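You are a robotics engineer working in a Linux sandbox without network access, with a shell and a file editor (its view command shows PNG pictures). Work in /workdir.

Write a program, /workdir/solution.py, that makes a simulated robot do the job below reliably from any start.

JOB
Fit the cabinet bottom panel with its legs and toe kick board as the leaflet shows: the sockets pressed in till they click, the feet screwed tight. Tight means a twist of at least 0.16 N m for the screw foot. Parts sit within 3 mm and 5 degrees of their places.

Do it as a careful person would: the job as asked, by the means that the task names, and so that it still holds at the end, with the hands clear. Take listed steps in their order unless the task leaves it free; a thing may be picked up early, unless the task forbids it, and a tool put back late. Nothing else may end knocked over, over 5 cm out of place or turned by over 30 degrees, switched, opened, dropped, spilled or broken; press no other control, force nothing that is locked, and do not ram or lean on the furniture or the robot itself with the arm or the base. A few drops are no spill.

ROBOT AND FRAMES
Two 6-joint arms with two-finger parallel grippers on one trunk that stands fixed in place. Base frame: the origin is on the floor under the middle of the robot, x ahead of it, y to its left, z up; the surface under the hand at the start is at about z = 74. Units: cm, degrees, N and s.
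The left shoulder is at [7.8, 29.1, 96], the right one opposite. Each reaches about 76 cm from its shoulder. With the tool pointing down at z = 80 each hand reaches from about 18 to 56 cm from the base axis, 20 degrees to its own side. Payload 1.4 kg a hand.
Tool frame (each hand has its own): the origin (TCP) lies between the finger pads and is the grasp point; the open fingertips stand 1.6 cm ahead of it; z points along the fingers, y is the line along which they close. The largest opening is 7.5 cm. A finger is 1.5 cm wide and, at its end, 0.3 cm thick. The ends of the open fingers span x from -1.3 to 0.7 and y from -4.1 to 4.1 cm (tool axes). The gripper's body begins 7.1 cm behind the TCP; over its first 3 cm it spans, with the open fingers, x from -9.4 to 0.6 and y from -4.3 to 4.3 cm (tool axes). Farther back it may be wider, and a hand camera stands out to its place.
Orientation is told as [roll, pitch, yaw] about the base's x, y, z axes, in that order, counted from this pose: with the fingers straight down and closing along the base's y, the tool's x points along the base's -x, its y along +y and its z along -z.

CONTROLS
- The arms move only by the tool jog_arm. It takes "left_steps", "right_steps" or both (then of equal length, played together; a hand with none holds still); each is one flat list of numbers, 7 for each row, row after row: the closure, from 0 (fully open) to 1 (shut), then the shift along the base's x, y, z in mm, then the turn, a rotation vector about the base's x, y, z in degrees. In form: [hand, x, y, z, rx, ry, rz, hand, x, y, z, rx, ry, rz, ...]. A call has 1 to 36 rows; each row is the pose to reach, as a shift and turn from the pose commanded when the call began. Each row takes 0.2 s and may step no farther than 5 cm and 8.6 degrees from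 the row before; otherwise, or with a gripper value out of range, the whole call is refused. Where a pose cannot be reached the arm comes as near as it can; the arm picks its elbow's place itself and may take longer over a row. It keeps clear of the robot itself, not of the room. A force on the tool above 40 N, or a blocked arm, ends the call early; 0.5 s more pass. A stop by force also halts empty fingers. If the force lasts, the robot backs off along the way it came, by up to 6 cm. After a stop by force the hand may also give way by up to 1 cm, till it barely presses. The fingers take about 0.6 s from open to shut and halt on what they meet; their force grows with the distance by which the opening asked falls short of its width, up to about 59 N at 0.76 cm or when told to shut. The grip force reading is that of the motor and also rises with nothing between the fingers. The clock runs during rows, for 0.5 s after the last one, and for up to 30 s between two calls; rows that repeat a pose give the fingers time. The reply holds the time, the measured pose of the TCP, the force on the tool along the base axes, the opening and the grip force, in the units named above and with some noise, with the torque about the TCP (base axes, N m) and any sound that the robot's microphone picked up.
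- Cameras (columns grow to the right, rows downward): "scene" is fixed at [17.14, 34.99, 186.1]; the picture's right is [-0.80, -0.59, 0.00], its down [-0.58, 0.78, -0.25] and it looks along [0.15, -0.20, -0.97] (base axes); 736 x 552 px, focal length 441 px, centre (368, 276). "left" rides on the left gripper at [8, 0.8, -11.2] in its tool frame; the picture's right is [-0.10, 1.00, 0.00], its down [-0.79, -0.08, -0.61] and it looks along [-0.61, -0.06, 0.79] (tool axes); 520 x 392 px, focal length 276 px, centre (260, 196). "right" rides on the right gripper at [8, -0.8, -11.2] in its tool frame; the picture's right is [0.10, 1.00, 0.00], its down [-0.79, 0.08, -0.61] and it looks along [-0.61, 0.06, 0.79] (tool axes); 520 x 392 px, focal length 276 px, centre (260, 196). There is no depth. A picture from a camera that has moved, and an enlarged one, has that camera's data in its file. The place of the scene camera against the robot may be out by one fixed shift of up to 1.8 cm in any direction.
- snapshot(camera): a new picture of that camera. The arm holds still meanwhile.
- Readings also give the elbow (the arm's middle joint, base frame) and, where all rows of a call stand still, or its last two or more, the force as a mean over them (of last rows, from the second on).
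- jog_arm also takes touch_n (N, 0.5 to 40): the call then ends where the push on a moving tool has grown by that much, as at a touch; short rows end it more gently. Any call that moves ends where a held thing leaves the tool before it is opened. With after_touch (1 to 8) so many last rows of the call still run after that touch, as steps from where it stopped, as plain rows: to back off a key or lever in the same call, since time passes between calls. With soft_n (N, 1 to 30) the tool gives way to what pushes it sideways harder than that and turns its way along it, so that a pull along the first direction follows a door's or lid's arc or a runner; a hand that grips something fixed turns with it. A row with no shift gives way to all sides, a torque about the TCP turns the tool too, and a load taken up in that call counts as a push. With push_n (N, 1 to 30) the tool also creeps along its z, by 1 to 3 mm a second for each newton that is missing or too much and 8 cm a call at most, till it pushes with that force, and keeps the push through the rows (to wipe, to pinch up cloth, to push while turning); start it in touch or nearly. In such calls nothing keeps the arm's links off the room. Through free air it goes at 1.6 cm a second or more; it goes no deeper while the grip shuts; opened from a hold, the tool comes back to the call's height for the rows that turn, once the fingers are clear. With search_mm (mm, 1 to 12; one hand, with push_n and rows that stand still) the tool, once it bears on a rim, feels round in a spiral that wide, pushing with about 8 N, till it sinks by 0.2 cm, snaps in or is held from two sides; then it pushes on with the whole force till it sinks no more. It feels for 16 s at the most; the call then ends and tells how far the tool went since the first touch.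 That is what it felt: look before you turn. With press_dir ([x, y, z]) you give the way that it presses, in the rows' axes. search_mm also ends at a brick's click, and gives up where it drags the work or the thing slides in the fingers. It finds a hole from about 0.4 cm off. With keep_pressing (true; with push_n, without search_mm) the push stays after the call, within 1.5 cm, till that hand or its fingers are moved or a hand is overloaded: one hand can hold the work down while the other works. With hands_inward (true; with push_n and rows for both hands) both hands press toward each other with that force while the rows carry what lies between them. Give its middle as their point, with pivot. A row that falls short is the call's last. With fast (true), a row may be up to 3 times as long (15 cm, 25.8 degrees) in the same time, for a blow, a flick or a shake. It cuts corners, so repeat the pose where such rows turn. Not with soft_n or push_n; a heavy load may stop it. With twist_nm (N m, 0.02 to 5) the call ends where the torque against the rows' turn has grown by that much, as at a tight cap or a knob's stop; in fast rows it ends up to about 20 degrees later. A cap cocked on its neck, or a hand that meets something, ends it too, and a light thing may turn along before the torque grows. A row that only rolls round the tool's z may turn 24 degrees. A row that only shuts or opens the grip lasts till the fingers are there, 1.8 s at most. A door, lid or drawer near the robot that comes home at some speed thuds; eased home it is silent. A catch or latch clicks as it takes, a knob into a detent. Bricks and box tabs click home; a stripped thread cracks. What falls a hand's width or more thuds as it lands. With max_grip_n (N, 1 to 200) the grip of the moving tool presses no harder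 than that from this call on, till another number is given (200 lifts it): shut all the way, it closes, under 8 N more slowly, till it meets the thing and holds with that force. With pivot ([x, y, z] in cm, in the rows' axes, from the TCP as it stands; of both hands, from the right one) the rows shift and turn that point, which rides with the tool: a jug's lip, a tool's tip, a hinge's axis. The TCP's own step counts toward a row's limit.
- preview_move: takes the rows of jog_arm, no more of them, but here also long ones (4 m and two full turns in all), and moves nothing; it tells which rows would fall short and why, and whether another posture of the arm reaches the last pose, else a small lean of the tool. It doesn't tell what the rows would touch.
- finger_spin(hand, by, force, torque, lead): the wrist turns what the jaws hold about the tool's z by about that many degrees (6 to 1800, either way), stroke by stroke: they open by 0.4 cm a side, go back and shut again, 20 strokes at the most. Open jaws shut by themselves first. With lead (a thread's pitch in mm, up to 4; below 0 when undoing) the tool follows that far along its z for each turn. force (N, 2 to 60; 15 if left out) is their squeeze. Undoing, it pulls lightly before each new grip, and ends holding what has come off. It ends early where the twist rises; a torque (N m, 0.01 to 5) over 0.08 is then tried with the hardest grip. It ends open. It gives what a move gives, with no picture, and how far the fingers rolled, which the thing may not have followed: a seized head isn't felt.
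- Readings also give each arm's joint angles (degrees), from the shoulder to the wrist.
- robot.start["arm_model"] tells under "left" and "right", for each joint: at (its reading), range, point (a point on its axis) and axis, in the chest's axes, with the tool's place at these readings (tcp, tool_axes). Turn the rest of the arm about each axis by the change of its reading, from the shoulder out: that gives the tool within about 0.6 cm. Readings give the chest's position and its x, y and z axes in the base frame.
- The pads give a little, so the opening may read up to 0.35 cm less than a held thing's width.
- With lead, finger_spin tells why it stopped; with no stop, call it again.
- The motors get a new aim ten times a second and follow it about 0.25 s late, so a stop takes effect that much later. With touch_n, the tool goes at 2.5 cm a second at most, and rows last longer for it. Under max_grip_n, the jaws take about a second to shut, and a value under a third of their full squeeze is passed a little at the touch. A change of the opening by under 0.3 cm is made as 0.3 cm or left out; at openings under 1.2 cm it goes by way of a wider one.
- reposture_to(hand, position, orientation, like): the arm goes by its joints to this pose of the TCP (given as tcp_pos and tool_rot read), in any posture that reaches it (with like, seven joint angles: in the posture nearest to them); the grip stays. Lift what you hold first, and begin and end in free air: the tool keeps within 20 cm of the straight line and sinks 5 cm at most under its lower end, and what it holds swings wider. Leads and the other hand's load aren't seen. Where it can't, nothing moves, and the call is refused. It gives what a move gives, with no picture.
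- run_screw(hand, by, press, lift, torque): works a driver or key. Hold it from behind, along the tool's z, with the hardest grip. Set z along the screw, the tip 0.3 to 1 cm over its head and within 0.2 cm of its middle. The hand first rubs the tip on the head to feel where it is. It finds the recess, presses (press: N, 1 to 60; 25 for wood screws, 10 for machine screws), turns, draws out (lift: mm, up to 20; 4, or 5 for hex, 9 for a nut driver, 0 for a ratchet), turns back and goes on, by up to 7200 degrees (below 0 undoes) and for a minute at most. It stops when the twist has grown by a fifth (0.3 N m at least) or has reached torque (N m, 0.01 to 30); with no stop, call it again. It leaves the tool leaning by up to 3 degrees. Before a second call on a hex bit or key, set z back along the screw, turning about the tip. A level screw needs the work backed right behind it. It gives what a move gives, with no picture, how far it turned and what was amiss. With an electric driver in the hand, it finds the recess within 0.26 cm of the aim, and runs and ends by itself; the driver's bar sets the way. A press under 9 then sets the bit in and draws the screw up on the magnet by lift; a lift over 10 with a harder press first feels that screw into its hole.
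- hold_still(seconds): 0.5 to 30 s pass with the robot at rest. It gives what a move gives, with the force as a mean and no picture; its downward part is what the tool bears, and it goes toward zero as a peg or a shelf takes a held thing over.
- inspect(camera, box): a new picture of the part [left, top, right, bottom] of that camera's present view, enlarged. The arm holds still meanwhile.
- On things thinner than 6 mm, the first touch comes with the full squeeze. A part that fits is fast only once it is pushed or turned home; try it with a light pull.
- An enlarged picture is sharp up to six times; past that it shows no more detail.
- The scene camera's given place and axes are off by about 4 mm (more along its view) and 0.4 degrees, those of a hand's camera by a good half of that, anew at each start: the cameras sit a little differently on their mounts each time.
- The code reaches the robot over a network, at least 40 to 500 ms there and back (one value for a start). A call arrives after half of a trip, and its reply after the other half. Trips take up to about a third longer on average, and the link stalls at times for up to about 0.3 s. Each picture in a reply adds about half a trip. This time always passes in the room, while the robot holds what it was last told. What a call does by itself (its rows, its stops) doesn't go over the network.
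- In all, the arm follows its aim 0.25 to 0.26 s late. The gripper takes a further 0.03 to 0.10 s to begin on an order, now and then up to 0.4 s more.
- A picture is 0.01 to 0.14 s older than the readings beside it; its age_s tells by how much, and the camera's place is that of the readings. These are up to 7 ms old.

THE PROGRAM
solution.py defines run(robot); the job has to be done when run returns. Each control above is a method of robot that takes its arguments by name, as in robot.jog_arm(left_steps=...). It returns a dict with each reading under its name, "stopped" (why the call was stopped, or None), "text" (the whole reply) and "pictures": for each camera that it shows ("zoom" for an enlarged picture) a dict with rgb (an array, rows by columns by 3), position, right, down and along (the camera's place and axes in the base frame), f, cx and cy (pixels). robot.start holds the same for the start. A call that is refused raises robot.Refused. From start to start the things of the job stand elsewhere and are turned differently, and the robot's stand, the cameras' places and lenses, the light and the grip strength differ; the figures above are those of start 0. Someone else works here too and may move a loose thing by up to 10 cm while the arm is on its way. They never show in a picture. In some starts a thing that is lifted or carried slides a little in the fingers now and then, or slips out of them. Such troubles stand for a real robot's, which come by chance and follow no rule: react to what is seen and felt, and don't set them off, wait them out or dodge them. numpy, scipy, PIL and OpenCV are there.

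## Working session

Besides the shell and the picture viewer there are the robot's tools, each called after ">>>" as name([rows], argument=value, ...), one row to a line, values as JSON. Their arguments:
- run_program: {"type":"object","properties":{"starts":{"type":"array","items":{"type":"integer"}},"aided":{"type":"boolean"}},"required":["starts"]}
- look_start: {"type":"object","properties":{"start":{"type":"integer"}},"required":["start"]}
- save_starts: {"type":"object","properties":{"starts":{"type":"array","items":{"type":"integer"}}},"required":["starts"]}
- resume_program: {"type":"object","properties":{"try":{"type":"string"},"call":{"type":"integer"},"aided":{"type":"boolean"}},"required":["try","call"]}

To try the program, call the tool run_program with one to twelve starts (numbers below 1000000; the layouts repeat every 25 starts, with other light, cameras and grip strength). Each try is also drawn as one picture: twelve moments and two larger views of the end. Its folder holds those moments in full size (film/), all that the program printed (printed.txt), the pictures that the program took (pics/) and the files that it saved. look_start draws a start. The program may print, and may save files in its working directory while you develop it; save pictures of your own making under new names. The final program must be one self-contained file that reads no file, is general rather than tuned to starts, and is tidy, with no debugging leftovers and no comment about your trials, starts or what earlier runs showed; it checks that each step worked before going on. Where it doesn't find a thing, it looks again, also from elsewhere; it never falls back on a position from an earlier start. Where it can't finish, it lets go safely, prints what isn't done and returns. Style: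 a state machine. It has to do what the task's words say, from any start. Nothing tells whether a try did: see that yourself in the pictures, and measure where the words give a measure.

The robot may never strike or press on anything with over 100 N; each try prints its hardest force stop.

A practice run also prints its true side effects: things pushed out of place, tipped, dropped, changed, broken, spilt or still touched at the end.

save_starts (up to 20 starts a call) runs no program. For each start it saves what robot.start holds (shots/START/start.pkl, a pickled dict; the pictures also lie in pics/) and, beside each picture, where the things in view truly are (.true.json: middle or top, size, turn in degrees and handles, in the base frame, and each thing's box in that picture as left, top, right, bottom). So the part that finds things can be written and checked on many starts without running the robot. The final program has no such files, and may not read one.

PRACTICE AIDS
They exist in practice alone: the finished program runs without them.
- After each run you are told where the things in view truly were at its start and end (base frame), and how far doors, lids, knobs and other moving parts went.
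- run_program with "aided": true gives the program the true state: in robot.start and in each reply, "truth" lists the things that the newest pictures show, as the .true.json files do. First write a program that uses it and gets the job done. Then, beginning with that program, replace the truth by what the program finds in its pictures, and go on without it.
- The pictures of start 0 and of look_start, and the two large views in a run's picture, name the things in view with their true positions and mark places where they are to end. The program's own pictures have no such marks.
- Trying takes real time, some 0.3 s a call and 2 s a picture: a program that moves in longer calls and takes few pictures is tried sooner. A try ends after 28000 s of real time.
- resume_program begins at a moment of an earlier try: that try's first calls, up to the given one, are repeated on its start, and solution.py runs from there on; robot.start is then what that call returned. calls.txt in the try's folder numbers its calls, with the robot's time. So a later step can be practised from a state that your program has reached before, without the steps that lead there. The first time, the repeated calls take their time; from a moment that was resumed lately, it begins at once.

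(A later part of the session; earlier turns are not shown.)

```bash
cd /workdir; sed -n '300,473p;760,1000p' final.py
```

```text
        return self.centre + self.focal * local[..., :2] / np.maximum(local[..., 2:], 0.5)

    def lift(self, pixels, height):
        """Where the rays through these pixels pass a height."""
        flat = (np.asarray(pixels, float) - self.centre) / self.focal
        rays = flat @ self.frame[:3, :2].T + self.frame[:3, 2]
        return self.eye + rays * (height - self.eye[2]) / np.minimum(rays[..., 2:], -1e-3)

    def pixels_per_cm(self, point):
        return self.focal / max((point - self.eye) @ self.frame[:3, 2], 1.0)

    def shows(self, points, border=0):
        pixels = self.project(points)
        return ((pixels > border) & (pixels < np.array(self.hidden.shape[::-1]) - border)).all(-1)

    def box(self, point, span):
        """The part of the picture about span (cm) high round a point."""
        size = np.array(self.hidden.shape[::-1])
        half = size / 2 * np.clip(span * self.pixels_per_cm(point) / size[1], 1 / 6, 1)
        middle = np.clip(self.project(point), half, size - half)
        return [int(round(edge)) for edge in np.r_[middle - half, middle + half]]

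    def colour(self, name):
        """For each pixel, how much it looks like the named material."""
        if name not in self._colours:
            smooth = (cv2.GaussianBlur(self.rgb, (0, 0), 0.8) + 3) / (self.white + 3)
            red, green, blue = np.log(smooth).transpose(2, 0, 1)
            self._colours[name] = COLOURS[name](smooth.mean(-1), red - green, blue - green).astype(np.float32)
        return self._colours[name]

    def polygon(self, points, origin=(0, 0)):
        return cv2.convexHull(np.clip((self.project(points) - origin - 0.5) * 16, -1e6, 1e6).astype(np.int32))

    def paint(self, mask, shape, frame, origin=(0, 0)):
        """Marks what the shape covers in a mask whose corner lies at origin."""
        for solid in shape.solids:
            layer = cv2.fillConvexPoly(np.zeros_like(mask), self.polygon(apply(frame, solid.corners), origin), 1, shift=4)
            for hole in solid.holes:
                if hole.low[0, 2] <= solid.low[0, 2]:
                    near, far = (cv2.fillConvexPoly(np.zeros_like(mask), self.polygon(apply(frame, rim), origin), 1, shift=4)
                                 for rim in (hole.high, hole.low))
                    layer[near & far > 0] = 0
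            mask |= layer
        return mask

    def mask(self, things, grow=2):
        """The pixels that the robot or one of these (shape, pose) pairs hides."""
        mask = np.zeros_like(self.hidden)
        for shape, frame in things:
            if self.shows(apply(frame, shape.corners), -100).any():
                self.paint(mask, shape, frame)
        return cv2.dilate(mask, np.ones((2 * grow + 1,) * 2, np.uint8)) | self.hidden


COLOURS = {
    'white': lambda light, red, blue: ramp(light, 0.42, 0.6) * ramp(blue, -0.22, -0.12) * ramp(red, 0.2, 0.12),
    'black': lambda light, red, blue: ramp(light, 0.42, 0.3) * ramp(red - blue - 0.5 * ramp(light, 0.3, 0.08), 0.42, 0.22),
    'orange': lambda light, red, blue: ramp(red - blue + 0.8 * light, 1.08, 1.4) * ramp(red, 0.22, 0.32),
    'grey': lambda light, red, blue: ramp(red - blue, 0.3, 0.1) * ramp(light, 0.12, 0.22) * ramp(light, 0.85, 0.72),
    'brown': lambda light, red, blue: ramp(red + 0.6 * blue, 0.04, 0.1) * ramp(light, 0.58, 0.47) * ramp(red, 0.13, 0.2) * ramp(blue, -0.8, -0.6),
    'wood': lambda light, red, blue: ramp(blue, -0.13, -0.21) * ramp(light, 0.25, 0.35),
    'pink': lambda light, red, blue: ramp(red + 0.6 * blue, 0.025, 0.06) * ramp(light, 0.42, 0.52) * ramp(red, 0.4, 0.3),
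}


def sample(image, pixels):
    return map_coordinates(image, [pixels[..., 1] - 0.5, pixels[..., 0] - 0.5], order=1, mode='nearest')


def template(view, shape, frame):
    """The pixels that a shape covers, those in a band round it, and the corner of both."""
    band = max(2, round(0.25 * view.pixels_per_cm(apply(frame, shape.middle))))
    pixels = np.clip(view.project(apply(frame, shape.corners)), -400, 1100)
    origin = np.floor(pixels.min(0)).astype(int) - band - 1
    size = np.ceil(pixels.max(0)).astype(int) + band + 1 - origin
    inside = view.paint(np.zeros(size[::-1], np.uint8), shape, frame, origin)
    around = cv2.dilate(inside, cv2.getStructuringElement(cv2.MORPH_ELLIPSE, (2 * band + 1,) * 2)) - inside
    return inside.astype(np.float32), around.astype(np.float32), origin


def match(view, shape, frame, reach, hidden):
    """Slides a shape's outline over the picture, up to reach (cm) each way: best score and shift in pixels."""
    inside, around, origin = template(view, shape, frame)
    reach = int(reach * view.pixels_per_cm(apply(frame, shape.middle)))
    size = tuple(int(n) + 2 * reach for n in inside.shape[::-1])
    cut = np.float32([[1, 0, reach - origin[0]], [0, 1, reach - origin[1]]])
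    free = cv2.warpAffine((1 - hidden).astype(np.float32), cut, size, flags=cv2.INTER_NEAREST)
    colour = cv2.warpAffine(view.colour(shape.colour), cut, size, flags=cv2.INTER_NEAREST) * free
    inner, outer = (cv2.matchTemplate(colour, kernel, cv2.TM_CCORR)
                    / (0.9 * cv2.matchTemplate(free, kernel, cv2.TM_CCORR) + 0.1 * kernel.sum() + 1e-6)
                    for kernel in (inside, around))
    _, best, _, at = cv2.minMaxLoc(inner - 0.8 * outer)
    return best, np.array(at) - reach


def slid(view, shape, frame, shift):
    """The pose, moved at its height so that its picture moves by shift."""
    middle = apply(frame, shape.middle)
    return shifted(frame, view.lift(view.project(middle) + shift, middle[2]) - middle)


def find_edges(view, shape, frame, reach, hidden):
    """Pairs the shape's visible edge points with the steps in the picture near them."""
    points, outward, outline = shape.seen_from(apply(inv(frame), view.eye))
    pixels = view.project(apply(frame, points))
    normals = unit(view.project(apply(frame, points + 0.01 * outward)) - pixels)
    usable = view.shows(apply(frame, points), 3) & (sample(hidden, pixels) == 0)
    cover = usable[outline].mean() if outline.any() else 0.0
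    points, outline, pixels, normals = points[usable], outline[usable], pixels[usable], normals[usable]
    steps = np.arange(-reach - 2, reach + 2.1, 0.5)
    line = pixels[:, None] + steps[:, None] * normals[:, None]
    along = 0.7 * normals[:, None, ::-1] * [1, -1]
    profile = np.stack([sample(view.rgb[..., c], line + along) + sample(view.rgb[..., c], line - along)
                        for c in range(3)], -1) / 2
    slope = norm(profile[:, 5:-3] - profile[:, 3:-5]) / view.white.mean()
    own = sample(view.colour(shape.colour), line)
    before, after = own[:, :-8], own[:, 8:]
    fitting = np.where(outline[:, None], np.clip(before - after, 0, 1) + 0.24 * before, before * after)
    peak = (slope >= np.roll(slope, 1, 1)) & (slope >= np.roll(slope, -1, 1))
    peak[:, [0, -1]] = False
    merit = np.sqrt(slope) * fitting * peak * np.exp(-0.5 * (steps[4:-4] / reach) ** 2) * (sample(hidden, line[:, 4:-4]) == 0)
    row, best = np.arange(len(points)), np.clip(merit.argmax(1), 1, merit.shape[1] - 2)
    left, mid, right = (slope[row, best + k] for k in (-1, 0, 1))
    offset = steps[4:-4][best] + 0.5 * np.clip(0.5 * (left - right) / (left - 2 * mid + right - 1e-9), -1, 1)
    weight = ramp(mid, 0.015, 0.15) * ramp(fitting[row, best], 0.05, 0.4) * (merit[row, best] > 0)
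    return points, pixels + offset[:, None] * normals, normals, weight, outline, cover


def fit(view, shape, frame, spread, hidden=None, reach=0.5, axes=np.eye(3), expected=None):
    """Moves a pose till the shape's edges lie on those of the picture.

    spread: how far the pose may lie from the expected one, along and about the given axes.
    """
    hidden = view.hidden if hidden is None else hidden
    centred = pose(shape.middle)
    expected = (frame if expected is None else expected) @ centred
    both = np.kron(np.eye(2), axes)
    prior = both @ np.diag(1 / np.square(spread)) @ both.T
    scale = view.pixels_per_cm(apply(frame, shape.middle))
    reaches = np.round(np.geomspace(max(reach * scale, 3), 2, 5 if reach * scale > 5 else 3))
    for pixels in reaches:
        points, found, normals, strength, outline, cover = find_edges(view, shape, frame, pixels, hidden)
        if strength.sum() < 6:
            return Fit(frame, np.zeros((6, 6)), 0.0, cover, 0.0)
        tolerance = 0.22 * pixels
        for _ in range(4):
            world, middle = apply(frame, points), frame @ centred
            at = view.project(world)
            miss = ((found - at) * normals).sum(1)
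            local = np.c_[normals * view.focal, -(normals * (at - view.centre)).sum(1)]
            pull = local @ view.frame[:3, :3].T / ((world - view.eye) @ view.frame[:3, 2])[:, None]
            slopes = np.c_[pull, np.radians(np.cross(world - middle[:3, 3], pull))]
            weight = strength / (1 + (miss / tolerance) ** 2) / tolerance ** 2 * min(1, 60 / strength.sum())
            information = slopes.T @ (slopes * weight[:, None])
            step = np.linalg.solve(information + prior, slopes.T @ (weight * miss) - prior @ step_between(expected, middle))
            frame = nudged(middle, step) @ inv(centred)
    good = (abs(miss) < max(0.8, 0.06 * scale)) & (strength > 0.3)
    support = good[outline].mean() if outline.any() else 0.0
    return Fit(frame, information, support, cover, match(view, shape, frame, 0, hidden)[0])


# ---------------------------------------------------------------- the arms

FINGERS_DOWN = np.diag([-1.0, 1.0, -1.0])
JOINT_LOW = np.array([-148, -88, 25, -88, 2, -118.0])
JOINT_HIGH = np.array([173, 118, 175, 88, 178, 118.0])
JOINT_POINTS = np.array([[0, 0, 0], [2, 0, 0], [2, 0, 26.4], [26.5, 0, 32.4], [26.5, 0, 25], [26.5, 0, 25]])
STIFFNESS = np.radians([80, 80, 80, 10, 10, 10])        # N m per degree
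DEAD_BAND = 0.28                                        # degrees that friction holds a joint off its aim
LOAD_SHARE = 0.42                                       # of the links' give, what a push at the hand brings out
FULL_OPENING = 7.5
OUT_OF_REACH = 'out of reach'
# What the readings miss: joint offsets, give of the links (degrees per N m), place of the base, camera mount.
ERROR_MEAN = np.r_[np.zeros(6), 0.07, 0.07, 0.07, 0.55, 0.7, 0.6, np.zeros(12)]
    """Centres and radii of balls that cover the wrist and forearm."""
    swing, lift = np.radians(-side * joints[..., :1]), np.radians(joints[..., 1:2])
    fore = lift + np.radians(joints[..., 2:3])
    pitch = fore + np.radians(joints[..., 3:4])
    ahead = np.concatenate([np.cos(swing), np.sin(swing), 0 * swing], -1)

    def way(angle):
        return np.sin(angle) * ahead + np.cos(angle) * UP

    elbow = shoulder(side) + 2 * ahead + 26.4 * way(lift)
    bend = elbow + 24.5 * way(fore) + 6 * way(fore - np.pi / 2)
    motor = bend + 7.4 * way(pitch) + 6 * way(pitch - np.pi / 2)
    return np.stack([motor, bend, 0.75 * bend + 0.25 * elbow, (bend + elbow) / 2], -2), np.full(4, 4.8)


def clearance(points, radii, things, table=False):
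    """The least gap, up to 3 cm, between each set of balls and the things."""
    flat, sizes = points.reshape(-1, 3), np.broadcast_to(radii, points.shape[:-1]).ravel()
    gaps = np.minimum(flat[:, 2] - TABLE_Z - sizes, 3.0) if table else np.full(len(flat), 3.0)
    low, high = (flat - sizes[:, None]).min(0) - 3, (flat + sizes[:, None]).max(0) + 3
    for shape, frame in things:
        corners = apply(frame, shape.corners)
        if (corners.min(0) < high).all() and (corners.max(0) > low).all():
            local = apply(inv(frame), flat)
            near = np.flatnonzero((abs(local - shape.middle) - shape.size / 2).max(1) - sizes < 3)
            for solid in shape.solids:
                gap = (local[near] @ solid.normals.T - solid.offsets).max(1) - sizes[near]
                gaps[near] = np.minimum(gaps[near], gap)
    return gaps.reshape(points.shape[:-1]).min(-1)


def robot_points(side, tools, width):
    """The balls of hand and arm for each tool pose."""
    hand, hand_radii = hand_points(width)
    arm, arm_radii = arm_points(side, joints_for(side, tools))
    return np.concatenate([apply(tools, hand), arm], -2), np.r_[hand_radii, arm_radii]


def backed_off(tools, share=1.0):
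    return pose(share * UP) @ tools @ pose([0, 0, -share * BACK_OFF])


def grip_at(hold, headings, tilts):
    """Tool poses in the part's frame."""
    axes = tool_axes(headings, tilts)
    pad = np.array([hold.pad[0], 0, hold.pad[1]])
    drop = -(axes[:, 2] @ (np.array([[0.6, 0, 1.6], [-0.6, 0, 1.5]]) - pad).T).min(1)
    return pose(np.maximum(hold.height, hold.floor + drop)[:, None] * UP + [hold.along, hold.across, 0] - axes @ pad, axes)


def grips_of(part, arms, thorough):
    """The ways to take a part: the holds, and the tool poses in its frame.  thorough: also those for tight spots."""
    kind = part.kind
    level = np.degrees(np.arctan2(part.frame[2, 1], part.frame[2, 0])) if 10 < lean_of(part.frame) < 170 else 0
    choices = [(hold, 1) for hold in kind.holds] + [(hold, 0.5) for hold in FALLEN_HOLDS if part.fallen]
    solids = [(shape, np.eye(4)) for shape in ([BOARD, BRACKETS] if kind is BOARDS else [kind.shape])]
    if thorough:
        choices += [(hold._replace(cost=hold.cost + 2.2 - play, play=play), 0.5)
                    for hold in kind.holds + kind.spare_holds for play in (1.5, 0.8)]
    holds, grips = [], []
    for hold, step in choices:
        headings = hold.headings or level + np.arange(0, 360, 15 * step)
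        tools = grip_at(hold, *(grid.ravel() for grid in np.meshgrid(headings, np.arange(-180, 180, 7.5 * step))))
        useful = np.isfinite([posture_costs(arm, part.frame @ tools, LIFT, part.fallen) for arm in arms]).any(0)
        tools = tools[useful | ((step == 1 or hold.across > 0) & (tools[:, 2, 2] < 0.8))]
        points, radii = hand_points(hold.width + 0.3)
        if len(tools):
            tools = tools[clearance(apply(tools, points), radii, solids) > 0.05]
        holds, grips = holds + [hold] * len(tools), [*grips, *tools]
    return holds, np.array(grips)


def posture_costs(arm, tools, rise, sideways=False):
    """How awkward it is to work at each tool pose; infinite where the arm can't.  sideways: one finger may lie over the other."""
    costs = np.full(len(tools), np.inf)
    lowest = apply(tools, [[0, 2, 1.5], [0, -2, 1.5], [-9.4, 0, -4.7], [10, 0, -11]])[..., 2].min(-1)
    able = (tools[:, 2, 2] < -0.25) & (sideways | (abs(tools[:, 2, 1]) < 0.65)) & (lowest > TABLE_Z)
    able[able] = joint_margin(arm.joints_near(tools[able])) > 4
    tools = tools[able]
    joints = np.array([arm.joints_near(at) for at in (tools, shifted(tools, rise * UP), backed_off(tools))])
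    margin, stretch = joint_margin(joints).min(0), ramp(joints[..., 2].min(0), 65, 30)
    tilt = np.degrees(np.arccos(-tools[:, 2, 2].clip(-1, 1)))
    outward = np.degrees(np.arcsin(-tools[:, 2, 0].clip(-1, 1)))
    costs[able] = np.where(margin > 4, (tilt / 50) ** 2 + 3 * ramp(tilt, 52, 75) + 3 * ramp(margin, 22, 4) ** 2
                           + stretch ** 2 + 4 * tools[:, 2, 1] ** 2 + 0.5 * ramp(outward, 15, -15), np.inf)
    return costs


def crowding_costs(arm, tools, holds, rise, obstacles):
    """What it costs to come so near to other things at each tool pose; infinite where the hand would hit them."""
    costs = np.zeros(len(tools))
    for hold in set(holds):
        mine = np.array([other == hold for other in holds])
        opened = np.stack([backed_off(tools[mine], share) for share in (0, 0.15, 0.4, 0.7, 1)], 1)
        shut = np.stack([shifted(tools[mine], share * rise * UP) for share in (0.5, 1)], 1)
        (wide, radii), (narrow, _) = robot_points(arm.side, opened, hold.width + hold.play), robot_points(arm.side, shut, hold.width)
        points = np.concatenate([wide, narrow], 1)
        under = clearance(points, radii, obstacles.supports, table=True).min(1)
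        beside = clearance(points, radii, obstacles.others).min(1)
        costs[mine] = np.where((under > 0.05) & (beside > 0.15), 3 * ramp(beside, 1.6, 0.15) ** 2 + 2 * ramp(under, 0.35, 0.05), np.inf)
    return costs


def overrun(arm, tool, force):
    """By how much (cm) the aim runs too far ahead of the tool under this force, or too near to the robot's stand."""
    joints = arm.joints_near(tool)
    here, ahead = (linkage(arm.side, joints + lead)[0] for lead in (0, arm.lead(joints, force, tool[:3, 3])))
    return max(norm((ahead - here)[:3, 3]) - MOST_LEAD, 1.5 - 2 * clearance(*robot_points(arm.side, ahead, 4), [(STAND, np.eye(4))]))


def firm_way(arm, tool, force):
    """The way to press down with this force: slanted just so far as it takes to keep the aim in bounds."""
    for slant in (0, 0.07, 0.14, 0.21, 0.28):
        ways = np.c_[circle(slant, sides=12), np.full(12, -1)]
        overruns = [overrun(arm, tool, force * way) for way in ways]
        if min(overruns) < 0:
            break
    return ways[np.argmin(overruns)]


def cheapest_carries(costs, seats, regrip, direct):
    """The best run of up to four carries (grip, from, to) from place 0 to one of the places 1 to seats, and its cost."""
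    reached, runs, best = np.r_[0, np.full(costs.shape[1] - 1, np.inf)], {0: []}, (None, np.inf)
    for count in range(4 if len(costs) else 0):
        taking = reached + costs
        putting = taking.min(1)[:, None] + costs
        grips, reached = putting.argmin(0), putting.min(0)
        sources = taking.argmin(1)[grips]
        runs = {place: runs[sources[place]] + [(grips[place], sources[place], place)] for place in np.flatnonzero(np.isfinite(reached))}
        seat = 1 + reached[1:seats + 1].argmin()
        if reached[seat] < best[1] and (direct or count):
            best = runs[seat], reached[seat]
        reached[:seats + 1] = np.inf
        reached += regrip
    return best


def choose_move(arms, part, seats, stops, obstacles, direct=True, slides=None, held=None):
    """The next carry of a part: to one of its seats, or to a stop from which another grip gets it further.

    direct: whether it may go to a seat at once.  slides: for a thorough search, the poses to which it can be
    dragged.  held: the Move whose grip already holds it.
    """
    holds, grips = grips_of(part, arms, slides is not None)
    if held:
        holds, grips = holds + [held.hold], np.r_[grips, [held.grip]]
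    stops = [*stops, *(slides or [])]
    places = np.array([part.frame, *seats, *stops])
    rises, weights = np.array([(LIFT, 1)] + [(part.kind.rise, 1.5)] * len(seats) + [(LIFT, 0.6)] * len(stops)).T
    extra = np.array([hold.cost / 2 for hold in holds])
    costs = np.array([[weight * posture_costs(arm, place @ grips, rise) + extra for arm in arms]
                      for place, rise, weight in zip(places, rises, weights)])
    if part.fallen:
        costs[0] = [posture_costs(arm, part.frame @ grips, LIFT, sideways=True) + extra for arm in arms]
        costs[0, :, [hold not in FALLEN_HOLDS for hold in holds]] = np.inf
        costs[1:len(seats) + 1, :, [hold.across > 0 for hold in holds]] = np.inf
    for side in (-1, 1) if part.kind.sweep else ():
        costs[1] += [2 * posture_costs(arm, places[1] @ pose([side * part.kind.sweep, 0, 0]) @ grips, rises[1]) for arm in arms]
    costs[1:len(places) - len(slides or []), :, [hold.pad == PAST_TIPS for hold in holds]] = np.inf
    for tool in part.shunned:
        costs[0] += 4 * (norm((part.frame @ grips)[:, :3, :3] - tool[:3, :3]).sum(1) < 0.9)
    if held:
        costs[0] = np.inf
        costs[0, arms.index(held.arm), -1] = 0
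    costs = costs.reshape(len(places), -1).T
    checked = np.isinf(costs)
    checked[:, 0] |= bool(held)
    for attempt in range(120):
        rows = np.flatnonzero(np.isfinite(costs).sum(1) > 1)
        carries, total = cheapest_carries(costs[rows], len(seats), REGRIP_COST * (1 + part.set_downs / 2), direct)
        if not carries:
            break
        if all(checked[rows[row], ends].all() for row, *ends in carries):
            row, _, place = carries[0]
            owner, grip = divmod(rows[row], len(grips))
            return Move(arms[owner], holds[grip], grips[grip], places[place], place <= len(seats), total)
        for _, *ends in carries:
            rows = np.argsort(np.where(checked[:, ends].all(1), np.inf, costs[:, ends].sum(1)))[:24 + 6 * attempt]
            for place, (owner, arm) in itertools.product(ends, enumerate(arms)):
                mine = rows[~checked[rows, place] & (rows // len(grips) == owner)]
                grip = mine % len(grips)
                costs[mine, place] += crowding_costs(arm, places[place] @ grips[grip], [holds[k] for k in grip], rises[place], obstacles)
                if part.kind.snap and 0 < place <= len(seats):
                    costs[mine, place] += [max(0.4 + 0.7 * overrun(arm, tool, -part.kind.snap * UP), 0) for tool in places[place] @ grips[grip]]
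                checked[mine, place] = True
                rows = rows[np.isfinite(costs[rows, place])]
    return None


def choose_stroke(arms, seat, obstacles):
    """The arm, and the tool poses round a foot (clockwise, 7.5 degrees apart) that turn it farthest in one stroke."""
    headings, best = np.arange(360, -360, -7.5), (-np.inf, None, None)
    for arm, tilt in itertools.product(arms, (0, 8, 16, 24, 32, 45)):
        grips = grip_at(FEET.holds[0], headings, np.full(len(headings), tilt))
        costs = posture_costs(arm, seat @ grips, 1.5)
        able = np.flatnonzero(costs < 3.2)
        costs[able] += crowding_costs(arm, seat @ grips[able], FEET.holds[:1] * len(able), 1.5, obstacles) / 3
        for run in np.split(np.arange(len(costs)), np.flatnonzero(~(costs < 4))):
            merit = len(run) * (1 - abs(tilt - 16) / 100)
            if len(run) > 5 and merit > best[0]:
                best = merit, arm, grips[run[1:]]
    return best[1:]


def route(arm, tool, obstacles, load=None):
    """Joint readings that take the tool to a pose over whatever is in the way; load: points that ride with it."""
    start, end = arm.joints, arm.joints_at(tool)
    share = np.linspace(0, 1, 31)[:, None]
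    bump = np.sin(np.pi / 2 * ramp(np.minimum(share, 1 - share), 0, 0.3))
    width, best = max(arm.width, FULL_OPENING * (1 - arm.closure)), None
    for ahead, rise in itertools.product((0, 4, 8, -4), (0, 3, 6, 10, 14, 19)):
        wait = 0.25 * ramp(rise + abs(ahead), 0, 9)
        plain = np.array([linkage(arm.side, joints)[0] for joints in start + ramp(share, wait, 1 - wait) * (end - start)])
        heights = plain[:, 2, 3:]
        detour = bump * (ahead * np.eye(3)[0] + np.maximum(heights[[0, -1]].max() + rise - 3 - heights, rise / 3) * UP * (rise > 0))
        path = unstretched(joints_for(arm.side, shifted(plain, detour)), JOINT_LOW[2] + 13 * bump)
        path = np.clip(path, JOINT_LOW + 3 * bump - 2, JOINT_HIGH - 3 * bump + 2)
        tools = np.array([true_tool(arm.side, joints, arm.errors) for joints in path])
        points, radii = robot_points(arm.side, tools, width)
        if load is not None:
            points, radii = np.concatenate([points, apply(tools, load)], 1), np.r_[radii, np.zeros(len(load))]
        gaps = clearance(points, radii, obstacles.supports + obstacles.others, table=True)
        wanted = np.min([gaps[k] - 0.1 + 0.25 * norm(points - points[k]).max(1) for k in (0, -1)] + [np.full(len(path), 2.5)], 0)
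        short = np.maximum(wanted - gaps, 0).max() + (abs(np.diff(path, axis=0)).max() > 40)
        if best is None or short < best[0] - 0.1:
            best = short, path
        if short < 0.2:
            break
    return list(best[1][1:-1]) + [end]


def travel(arm, tool, obstacles, load=None):
    """Takes the tool to a pose in free air: briskly when empty, gently with a load."""
    arm.follow(route(arm, tool, obstacles, load), *((7.0, 14.0) if load is None else (4.0, 7.5)))
    if arm.lagging or not arm.aim_known:
        arm.reposture(arm.aim)
        if arm.lagging:
            raise Setback(f'the {arm.name} arm is held back')


# ---------------------------------------------------------------- finding things
```

```bash
cd /workdir; sed -n '1000,1400p' final.py
```

```text
# ---------------------------------------------------------------- finding things

ON_TABLE, LYING = [1, 1, 0.15, 0.5, 0.5, 8], [1, 1, 0.2, 4, 4, 8]


def upright(frame, height):
    return pose([*frame[:2, 3], height], rot_about('z', yaw_of(frame)))


def best_match(view, shape, frames, reach, hidden):
    """The best fitting of several poses, slid to where it fits, and its score."""
    matches = [match(view, shape, frame, reach, hidden) for frame in frames]
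    best = int(np.argmax([score for score, _ in matches]))
    return slid(view, shape, frames[best], matches[best][1]), matches[best][0]


def turned(shape, frame, angles):
    """The pose turned about the upright through the shape's middle."""
    middle = pose(apply(frame, shape.middle))
    return [middle @ turn('z', angle) @ inv(middle) @ frame for angle in angles]


def fit_fallen(view, frame, hidden):
    """The board near a pose in which it lies or leans on something."""
    for reach in (1.6, 0.6):
        found = fit(view, BOARD, frame, [2, 2, 1.2, 8, 8, 8], hidden, reach)
        frame = found.frame
    return found._replace(frame=shifted(frame, max(TABLE_Z - apply(frame, BOARD.corners)[:, 2].min(), 0) * UP))


def white_in(view, panel):
    """The colour of the panel's face."""
    points = np.array(list(itertools.product(np.arange(-7, 7), np.arange(-10, 10), [0])))
    points = apply(panel, points)
    pixels = view.project(points[view.shows(points, 2)])
    pixels = pixels[sample(view.hidden, pixels) == 0]
    return np.array([np.percentile(sample(view.rgb[..., c], pixels), 60) for c in range(3)])


class SceneCamera:
    """The fixed camera; the panel tells its height and what is white."""

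    def __init__(self, robot):
        self.robot, self.correction, self.white, self.wide = robot, np.eye(4), None, None

    def look(self):
        self.wide = View(self.robot.snapshot(camera='scene')['pictures']['scene'], self.white, self.correction)
        return self.wide

    def zoom(self, point, span):
        """An enlarged picture about span (cm) high round a point."""
        box = self.wide.box(point, span)
        return View(self.robot.inspect(camera='scene', box=box)['pictures']['zoom'], self.white, self.correction)

    def find_panel(self):
        """The panel's pose, or None."""
        view = self.look()
        grid = np.stack(np.meshgrid(np.arange(10, 85, 0.5), np.arange(-60, 60, 0.5), [PANEL_Z], indexing='ij'), -1)[:, :, 0]
        blue = sample(view.rgb[..., 2], view.project(grid))
        contrast = cv2.blur(blue, (60, 44)) - cv2.blur(blue, (72, 56))
        panel = pose(grid[np.unravel_index(contrast.argmax(), contrast.shape)])
        self.white = white_in(view, panel)
        view = self.zoom(panel[:3, 3], 48)
        panel, _ = best_match(view, PANEL, turned(PANEL, panel, range(-20, 21, 4)), 3, view.hidden)
        found = max((fit(view, PANEL, frame, [2, 2, 1.5, 0.4, 0.4, 5], reach=1.0) for frame in turned(PANEL, panel, (0, 180))),
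                    key=lambda result: result.support)
        if found.support < 0.5:
            return None
        middle = found.frame[:3, 3]
        self.correction = shifted(self.correction, (middle - view.eye) * (PANEL_Z - middle[2]) / (middle - view.eye)[2])
        return upright(pose(view.lift(view.project(middle), PANEL_Z), found.frame[:3, :3]), PANEL_Z)


def camera_in_tool(side):
    along, right = np.array([-0.61, -0.06 * side, 0.79]), np.array([-0.1 * side, 1, 0])
    return pose([8, 0.8 * side, -11.2], Rotation.from_matrix(np.array([right, np.cross(along, right), along]).T).as_matrix())


def viewpoints(arm, point, distances, obstacles, lowest):
    """Free tool poses from which the hand's camera looks at a point, just past the fingertips."""
    heading, tilt, roll, distance = np.array(list(itertools.product(range(-180, 180, 15), range(-15, 70, 10), (-20, 0, 20), distances))).T
    axes = tool_axes(heading, tilt) @ rot_about('x', roll)
    camera = camera_in_tool(arm.side)
    tools = pose(point - (axes @ (camera[:3, 3] + distance[:, None] * (camera[:3, :3] @ unit(np.array([0, -0.25, 1]))))[..., None])[..., 0], axes)
    tools = tools[(tools[:, 2, 3] > lowest) & (joint_margin(arm.joints_near(tools)) > 15)]
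    if len(tools):
        tools = tools[clearance(*robot_points(arm.side, tools, FULL_OPENING), obstacles.supports + obstacles.others, table=True) > 2.9]
    return tools


def calibration_poses(arm, panel, obstacles, count=6):
    """Views of the panel that tell the most about the arm's errors, in an order that keeps the way short."""
    tools = viewpoints(arm, panel[:3, 3], (26, 33, 41, 50), obstacles, TABLE_Z + 15)
    tools = tools[::len(tools) // 250 + 1]
    if len(tools) < count:
        return tools
    joints, slopes = arm.joints_near(tools), []
    for tool, angles in zip(tools, joints):
        turning = jacobian(arm.side, angles, panel[:3, 3]).T * np.c_[[np.radians(100) / 0.06] * 3 + [1 / 0.12] * 3]
        shifting = np.r_[np.eye(3) / 0.06, np.zeros((3, 3))]
        blur = max(norm(apply(tool, camera_in_tool(arm.side)[:3, 3]) - panel[:3, 3]) / 33, 1) ** 2
        slopes.append(np.c_[turning, turning * weight_torques(arm.side, angles), shifting] * ERROR_SPREAD[:15] / blur)
    known, chosen = np.eye(15), []
    for _ in range(count):
        chosen.append(max(set(range(len(tools))) - set(chosen), key=lambda k: np.linalg.slogdet(known + slopes[k].T @ slopes[k])[1]))
        known = known + slopes[chosen[-1]].T @ slopes[chosen[-1]]
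    order = min(itertools.permutations(chosen), key=lambda order: abs(np.diff([arm.joints, *joints[list(order)]], axis=0)).max(1).sum())
    return tools[list(order)]


def sight_panel(view, panel):
    """The panel as an arm with unknown errors sees it; the fit begins from several places."""
    guess, _ = best_match(view, PANEL, turned(PANEL, panel, range(-6, 7, 3)), 4, view.hidden)
    fits = []
    for start in [guess] + [shifted(panel, [x, y, 0]) for y in (0, -2.5, 2.5, -5, 5) for x in (-1.5, 1.5)]:
        fits.append(fit(view, PANEL, start, [2, 2, 1.5, 3, 3, 4], reach=1.6))
        if fits[-1].support > 0.8:
            break
    return fit(view, PANEL, max(fits, key=lambda result: result.support).frame, [2, 2, 1.5, 3, 3, 4], reach=1.0)


def calibrate(arm, panel, obstacles):
    """Fits the arm's errors and its camera's mount to several views of the panel and of its own fingertips."""
    sightings, mounts = [], []

    def misses(errors):
        parts = [(errors - ERROR_MEAN) / ERROR_SPREAD]
        for joints, seen, weight in sightings:
            frame = true_tool(arm.side, joints, errors) @ nudged(np.eye(4), errors[18:]) @ arm.mount @ seen
            parts.append(weight @ step_between(panel, frame))
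        return np.concatenate(parts)

    for tool in calibration_poses(arm, panel, obstacles):
        travel(arm, tool, obstacles)
        view, tool = arm.look(), arm.tool
        if not sightings:
            arm.white = view.white = white_in(view, panel)
        found = sight_panel(view, panel)
        roots = cv2.dilate(view.paint(np.zeros_like(view.hidden), gripper_body(arm.width), tool), np.ones((13, 13), np.uint8))
        tips = fit(view, fingertips(arm.width), tool, [0.3, 0.3, 0.3, 0.2, 0.2, 0.2], roots, 0.5, tool[:3, :3])
        if found.support > 0.66:
            spread = np.linalg.inv(found.information + 1e-3 * np.eye(6)) + np.diag([0.04] * 3 + [0.1] * 3) ** 2
            correction = tool @ nudged(np.eye(4), arm.errors[18:]) @ arm.mount
            sightings.append((arm.joints, inv(correction) @ found.frame, np.linalg.cholesky(np.linalg.inv(spread)).T))
        if tips.support > 0.75:
            mounts.append(step_between(np.eye(4), inv(tips.frame) @ tool @ nudged(np.eye(4), arm.errors[18:]) @ arm.mount))
            arm.mount = nudged(np.eye(4), np.median(mounts, 0))
        arm.errors = least_squares(misses, arm.errors, x_scale=ERROR_SPREAD, loss='soft_l1', f_scale=2, max_nfev=8).x
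    return len(sightings) >= 4


# ---------------------------------------------------------------- what lies on the table

CELL = 0.4


class Part:
    """A thing that has been found."""

    def __init__(self, kind, frame, sunk=False):
        self.kind, self.frame, self.sunk = kind, frame, sunk
        self.examined, self.read_from, self.cover, self.out_of_sight = False, [], 0.0, False
        self.handy, self.seated, self.confirmed = False, False, False
        self.set_downs, self.failures, self.shunned = 0, 0, []

    @property
    def shape(self):
        return self.kind.sunk if self.sunk else self.kind.shape

    @property
    def middle(self):
        return apply(self.frame, self.kind.shape.middle)

    @property
    def fallen(self):
        return self.kind is BOARDS and lean_of(self.frame) > 8

    @property
    def face_down(self):
        return self.kind is BOARDS and self.frame[2, 1] < -0.5

    @property
    def needs_stop(self):
        """A leg's tenon can only be read while it stands where a camera gets near; a fallen board is stood up first."""
        return self.fallen or (self.kind is LEGS and (lean_of(self.frame) > 20 or self.out_of_sight))

    @property
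    def things(self):
        return [(shape, self.frame) for shape in ([BOARD, BRACKETS, PINS] if self.kind is BOARDS else [self.shape])]


def flipped(frame, axis):
    """The board's pose after half a turn about one of its middle lines."""
    return frame @ pose(BOARD.middle) @ turn(axis, 180) @ pose(-BOARD.middle)


def seen_share(view, shape, frame, hidden):
    points = apply(frame, shape.points[::3])
    points = points[view.shows(points, 1) & ((points - view.eye) @ view.frame[:3, 2] > 5)]
    return (sample(hidden, view.project(points)) == 0).sum() / len(shape.points[::3])


def shows_there(found, kind):
    """Whether a fit has found the thing; the board's colour differs little from that of a holder in shade."""
    return found.support > 0.35 and found.score > (0.15 if kind is BOARDS and found.support > 0.55 else 0.4)


class World:
    """The panel, the loose parts round it and those fitted to it."""

    def __init__(self, panel):
        self.panel, self.loose, self.fitted, self.missed, self.lumps, self.racks = panel, [], {}, [], [], []
        self.fixtures = [(STAND, np.eye(4)), (UNSEEN, panel)]
        self.grid = np.stack(np.meshgrid(np.arange(-32, 48, CELL), np.arange(-76, 76, CELL), [-1.8], indexing='ij'), -1)[:, :, 0]
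        self.grid = self.grid + panel[:3, 3]
        self.table = np.ones(self.grid.shape[:2], np.uint8)

    def place_panel(self, frame):
        """The fitted parts go where the panel goes."""
        frame = upright(frame, PANEL_Z)
        for part in self.fitted.values():
            part.frame = frame @ inv(self.panel) @ part.frame
        self.panel = frame

    def parts(self, kind):
        return [part for part in self.loose if part.kind is kind]

    def alone(self, part):
        """This world without any other loose part."""
        world = copy.copy(self)
        world.loose = [other for other in self.loose if other is part or not other.kind.holds]
        return world

    def may_have_fallen(self, kind):
        return kind is BOARDS and any(part.kind is BOARDS for part in self.missed)

    def missing(self, kind):
        return kind.count - sum(part.kind is kind for part in [*self.loose, *self.fitted.values()])

    def supports(self):
        return [(SLAB, self.panel)] + [thing for kind in HOLDERS for part in self.parts(kind) for thing in part.things]

    def things(self, but=None):
        return [thing for part in [*self.loose, *self.fitted.values()] if part is not but and part.kind.holds
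                for thing in part.things]

    def obstacles(self, but=None):
        """What the hand keeps clear of; a standing board gets more room, as it topples at a touch."""
        boards = [(BOARD_ROOM, part.frame) for part in self.parts(BOARDS) if part is not but and not part.fallen]
        return Obstacles(self.supports(), self.fixtures + self.racks + boards + self.things(but))

    def hiding(self, view, shape, frame, but=None, more=()):
        """The pixels in which other things hide this one or can be taken for it."""
        points = apply(frame, shape.points[::7])
        reach = norm(points - view.eye) - 0.6
        leaflet = [thing for thing in self.fixtures if thing[0] is LEAFLET]
        things = [(other, at) for other, at in self.things(but) + self.supports() if other is not shape or but is None]
        hidden = view.mask([(other, at) for other, at in [*things, *leaflet, *more]
                            if (other.colour == shape.colour and other is not SLAB)
                            or other.blocks(apply(inv(at), view.eye), apply(inv(at), points), reach).any()])
        if shape.colour in ('black', 'grey'):
            margin = np.ones((2 * int(0.6 * view.pixels_per_cm(frame[:3, 3])) + 1,) * 2, np.uint8)
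            hidden |= view.mask(leaflet) > cv2.dilate(view.paint(np.zeros_like(hidden), shape, frame), margin)
        return hidden

    def evidence(self, views, shape, frame, but=None, more=()):
        """How well the views show the shape at this pose, and how much of it they could show."""
        scores, weights = [0], [1e-3]
        for view in views:
            if seen_share(view, shape, frame, view.hidden) > 0.25:
                hidden = self.hiding(view, shape, frame, but, more)
                scores.append(match(view, shape, frame, 0.7, hidden)[0])
                weights.append(ramp(seen_share(view, shape, frame, hidden), 0.25, 0.9) * ramp(view.pixels_per_cm(frame[:3, 3]), 0, 7))
        return np.average(scores, weights=weights), sum(weights)

    def plan(self, views, colour, height, things=()):
        """For each cell of the table, the colour that the views show at a height over it, and whether any does."""
        grid, total, count = self.grid + height * UP, 0, 0
        for view in views:
            pixels = view.project(grid)
            seen = view.shows(grid, 2) & (sample(view.mask(things), pixels) == 0) & ((grid - view.eye) @ view.frame[:3, 2] > 5)
            total, count = total + seen * sample(view.colour(colour), pixels), count + seen
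        return (total / (count + 0.1)).astype(np.float32), (count > 0).astype(np.float32)

    def find_table(self, views):
        """The rectangle that is mostly wood and reaches equally far to both sides of the panel."""
        wood, seen = self.plan(views, 'wood', 0)
        gain = np.where(norm(self.grid - self.panel[:3, 3]) < 18, 0.5, seen * (wood - 0.6))
        right, left = np.split(np.percentile(gain[35:130], 60, 0), 2)
        half = max(np.cumsum(left + right[::-1]).argmax() - 2, 50)
        columns = slice(len(right) - half, len(right) + half)
        sums = np.cumsum(np.median(gain[:, columns], 1))
        self.table[:] = 0
        self.table[sums[:len(sums) // 2].argmin() + 3:, columns] = 1

    def find_leaflet(self, view):
        """The leaflet leans behind the panel; it takes the place of the room that was kept clear so far."""
        guess = self.panel @ pose([25, 0, -0.9], rot_about('y', 31))
        guess, _ = best_match(view, LEAFLET, turned(LEAFLET, guess, range(-16, 17, 4)), 10, view.hidden)
        found = max((fit(view, LEAFLET, frame, [2, 2, 0.1, 0.2, 0.3, 4], reach=1.5) for back in (0, 1.5, 3)
                     for frame in turned(LEAFLET, shifted(guess, [back, 0, 0]), (-6, 0, 6))), key=lambda result: result.support)
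        self.fixtures = [(STAND, np.eye(4)), (LEAFLET, found.frame)]
        return found

    def candidates(self, views, kind, flat=False):
        """The places where a thing of this kind may lie, with its heading if it is a long one; the likeliest first."""
        large, size = kind.shape.size.max() > 10, kind.shape.size[[0, 2, 1] if flat else [0, 1, 2]]
        things = [thing for thing in self.things() + self.supports() if thing[0].colour == kind.shape.colour
                  or (thing[0] is BOARD and not large)] + self.fixtures[1:]
        colour, seen = self.plan(views, kind.shape.colour, min(size[2], 6) * (1 if large else 0.6), things)
        headings, scores = range(0, 180, 4) if large else [0], []
        for heading in headings:
            outline = rectangle(*size[:2]) if large else circle(2.0)
            corners = (outline @ rot_about('z', heading)[:2, :2].T / CELL)[:, ::-1]
            half = int(abs(corners).max()) + 6
            inside = cv2.fillConvexPoly(np.zeros((2 * half + 1,) * 2, np.float32), np.int32((corners + half) * 16), 1, shift=4)
            around = cv2.dilate(inside, np.ones((11, 11), np.uint8)) - inside
            inner, outer = (cv2.filter2D(colour, -1, kernel) / (0.8 * cv2.filter2D(seen, -1, kernel) + 0.2 * kernel.sum())
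                            for kernel in (inside, around))
            scores.append(inner - 0.6 * outer)
        score, heading = np.max(scores, 0) * self.table, np.argmax(scores, 0)
        peaks = np.argwhere((score == cv2.dilate(score, np.ones((9, 9), np.uint8))) & (score > 0.15))
        return [(self.grid[tuple(at)], headings[heading[tuple(at)]]) for at in sorted(peaks, key=lambda at: -score[tuple(at)])]

    def rests(self, kind, place, heading):
        """The ways in which a thing may rest at a place: each a list of poses, and whether it is sunk in a holder."""
        if kind.shape.size.max() > 10:
            for lean in (0, 90, 63, -63, 35, -35) if self.may_have_fallen(kind) else (0,):
                yield [kind.shape.resting(axes, place) for axes in rot_about('z', heading + np.arange(-6, 7, 2)) @ rot_about('x', lean)], False
            return
        under = [(shape, abs(apply(inv(frame), place))[:2] - shape.size[:2] / 2) for shape, frame in self.supports()]
        heights = {1.8 for _, gap in under if gap.max() < 1} | ({0} if all(gap.max() > -2 for _, gap in under) else set())
        for axis, lean in kind.leans:
            headings = np.arange(0, 360 if lean % 180 else kind.period or 1, 15)
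            levels = [(height, False) for height in heights]
            if lean == 0 and kind.sunk and any(shape is not SLAB and gap.max() < 0 for shape, gap in under):
                levels.insert(0, (1.8 - kind.depth, True))
            for height, sunk in levels:
                yield [kind.shape.resting(axes, place + height * UP) for axes in rot_about('z', headings) @ rot_about(axis, lean)], sunk

    def identify(self, views, kind, place, heading=0, but=None):
        """The thing of this kind near a place, and how sure that is."""
        best = None, 0
        for frames, sunk in self.rests(kind, place, heading):
            shape = kind.sunk if sunk else kind.shape
            shares = [seen_share(view, shape, frames[0], view.hidden) for view in views]
            masks = {view: self.hiding(view, shape, frames[0], but) for view, share in zip(views, shares) if share > 0.25}
            for view in sorted(masks, key=lambda view: -seen_share(view, shape, frames[0], masks[view]) ** 3 * view.pixels_per_cm(place))[:2]:
                guess, score = best_match(view, shape, frames, 2.5, masks[view])
                if score > 0.3:
                    found = (fit_fallen(view, guess, masks[view]) if kind is BOARDS and lean_of(guess) > 8
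                             else fit(view, shape, guess, ON_TABLE, masks[view]))
                    score, weight = self.evidence(views, shape, found.frame, but)
                    sure = (0.7 * score + 0.3 * found.support) * ramp(weight, -1, 0.6) - 0.04 * (lean_of(found.frame) > 10)
                    if sure > best[1] + 0.02:
                        best = Part(kind, found.frame, sunk), sure
            if best[1] > 0.85:
                break
        return best

    def facing(self, views, board, former):
        """The board's pose with its brackets and pins where they show, else the nearest to a former one; and how plain that is."""
        fallen = self.may_have_fallen(BOARDS)
        frames = np.array([board.frame] + [flipped(board.frame, axis) for axis in ('zxy' if fallen else 'z')])
        scores = (frames * former)[:, :3, :3].sum((1, 2)) / 40
        for k, frame in enumerate(frames):
            for shape, covers in [(BRACKETS, [BOARD])] + [(PINS, [BOARD, BRACKETS])] * fallen:
                for solid in shape.solids:
                    score, weight = self.evidence(views, Shape(shape.colour, [solid]), frame, board, [(cover, frame) for cover in covers])
                    scores[k] += (score - 0.3) * weight
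        return frames[scores.argmax()], np.ptp(np.sort(scores)[-2:])

    def update(self, views):
        """Forgets the loose things that the views show to be gone, and looks for all that are missing."""
        for kinds in ([BOARDS], HOLDERS[:1], HOLDERS[1:], [CLIPS], [FEET], [SOCKETS, LEGS]):
            for part in [part for kind in kinds for part in self.parts(kind)]:
                score, weight = self.evidence(views, part.shape, part.frame, part)
                if score < 0.3 and weight > 0.7:
                    self.loose.remove(part)
            found = [self.identify(views, kind, *place) for kind in kinds if self.missing(kind) for flat in {False, self.may_have_fallen(kind)}
                     for place in self.candidates(views, kind, flat)[:2 * self.missing(kind) + 2 + 4 * (len(kinds) > 1 and bool(kind.holds))]]
            for part, sure in sorted(found, key=lambda result: -result[1]):
                if part and self.missing(part.kind):
                    self.admit(part, sure, views)

    def admit(self, part, sure, views):
        """Takes up a newly seen thing; the more often one was missed at that place, the surer it has to be."""
        misses = [other for other in self.missed if other.kind is part.kind and norm(other.middle - part.middle) < 2]
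        crowded = any(norm(part.middle - other.middle) < 2.8 for other in [*self.loose, *self.fitted.values()] if other.kind.holds)
        borne = self.on_table(part.middle + 1.5 * unit(self.panel[:3, 3] - part.middle)[None])
        if sure > min(0.5 + 0.1 * max(len(misses) - 1, 0), 0.8) and borne and not (crowded and part.kind.holds):
            part.confirmed, part.shunned = bool(misses), misses[-1].shunned if misses else []
            self.loose.append(part)
            if part.kind is BOARDS:
                part.frame = self.facing(views, part, [part, *(other for other in self.missed if other.kind is BOARDS)][-1].frame)[0]

    def seats(self, kind, station):
        """The poses in which a part sits right at a station."""
        x, y = STATIONS[station]
        place, headings = {'socket': ([x, y, -1], (90, -90)), 'leg': ([x, y, 1], range(0, 360, 90)),
                           'clip': ([x, y, 2.6], [180]), 'foot': ([x, y, 7], range(0, 360, 30)),
```

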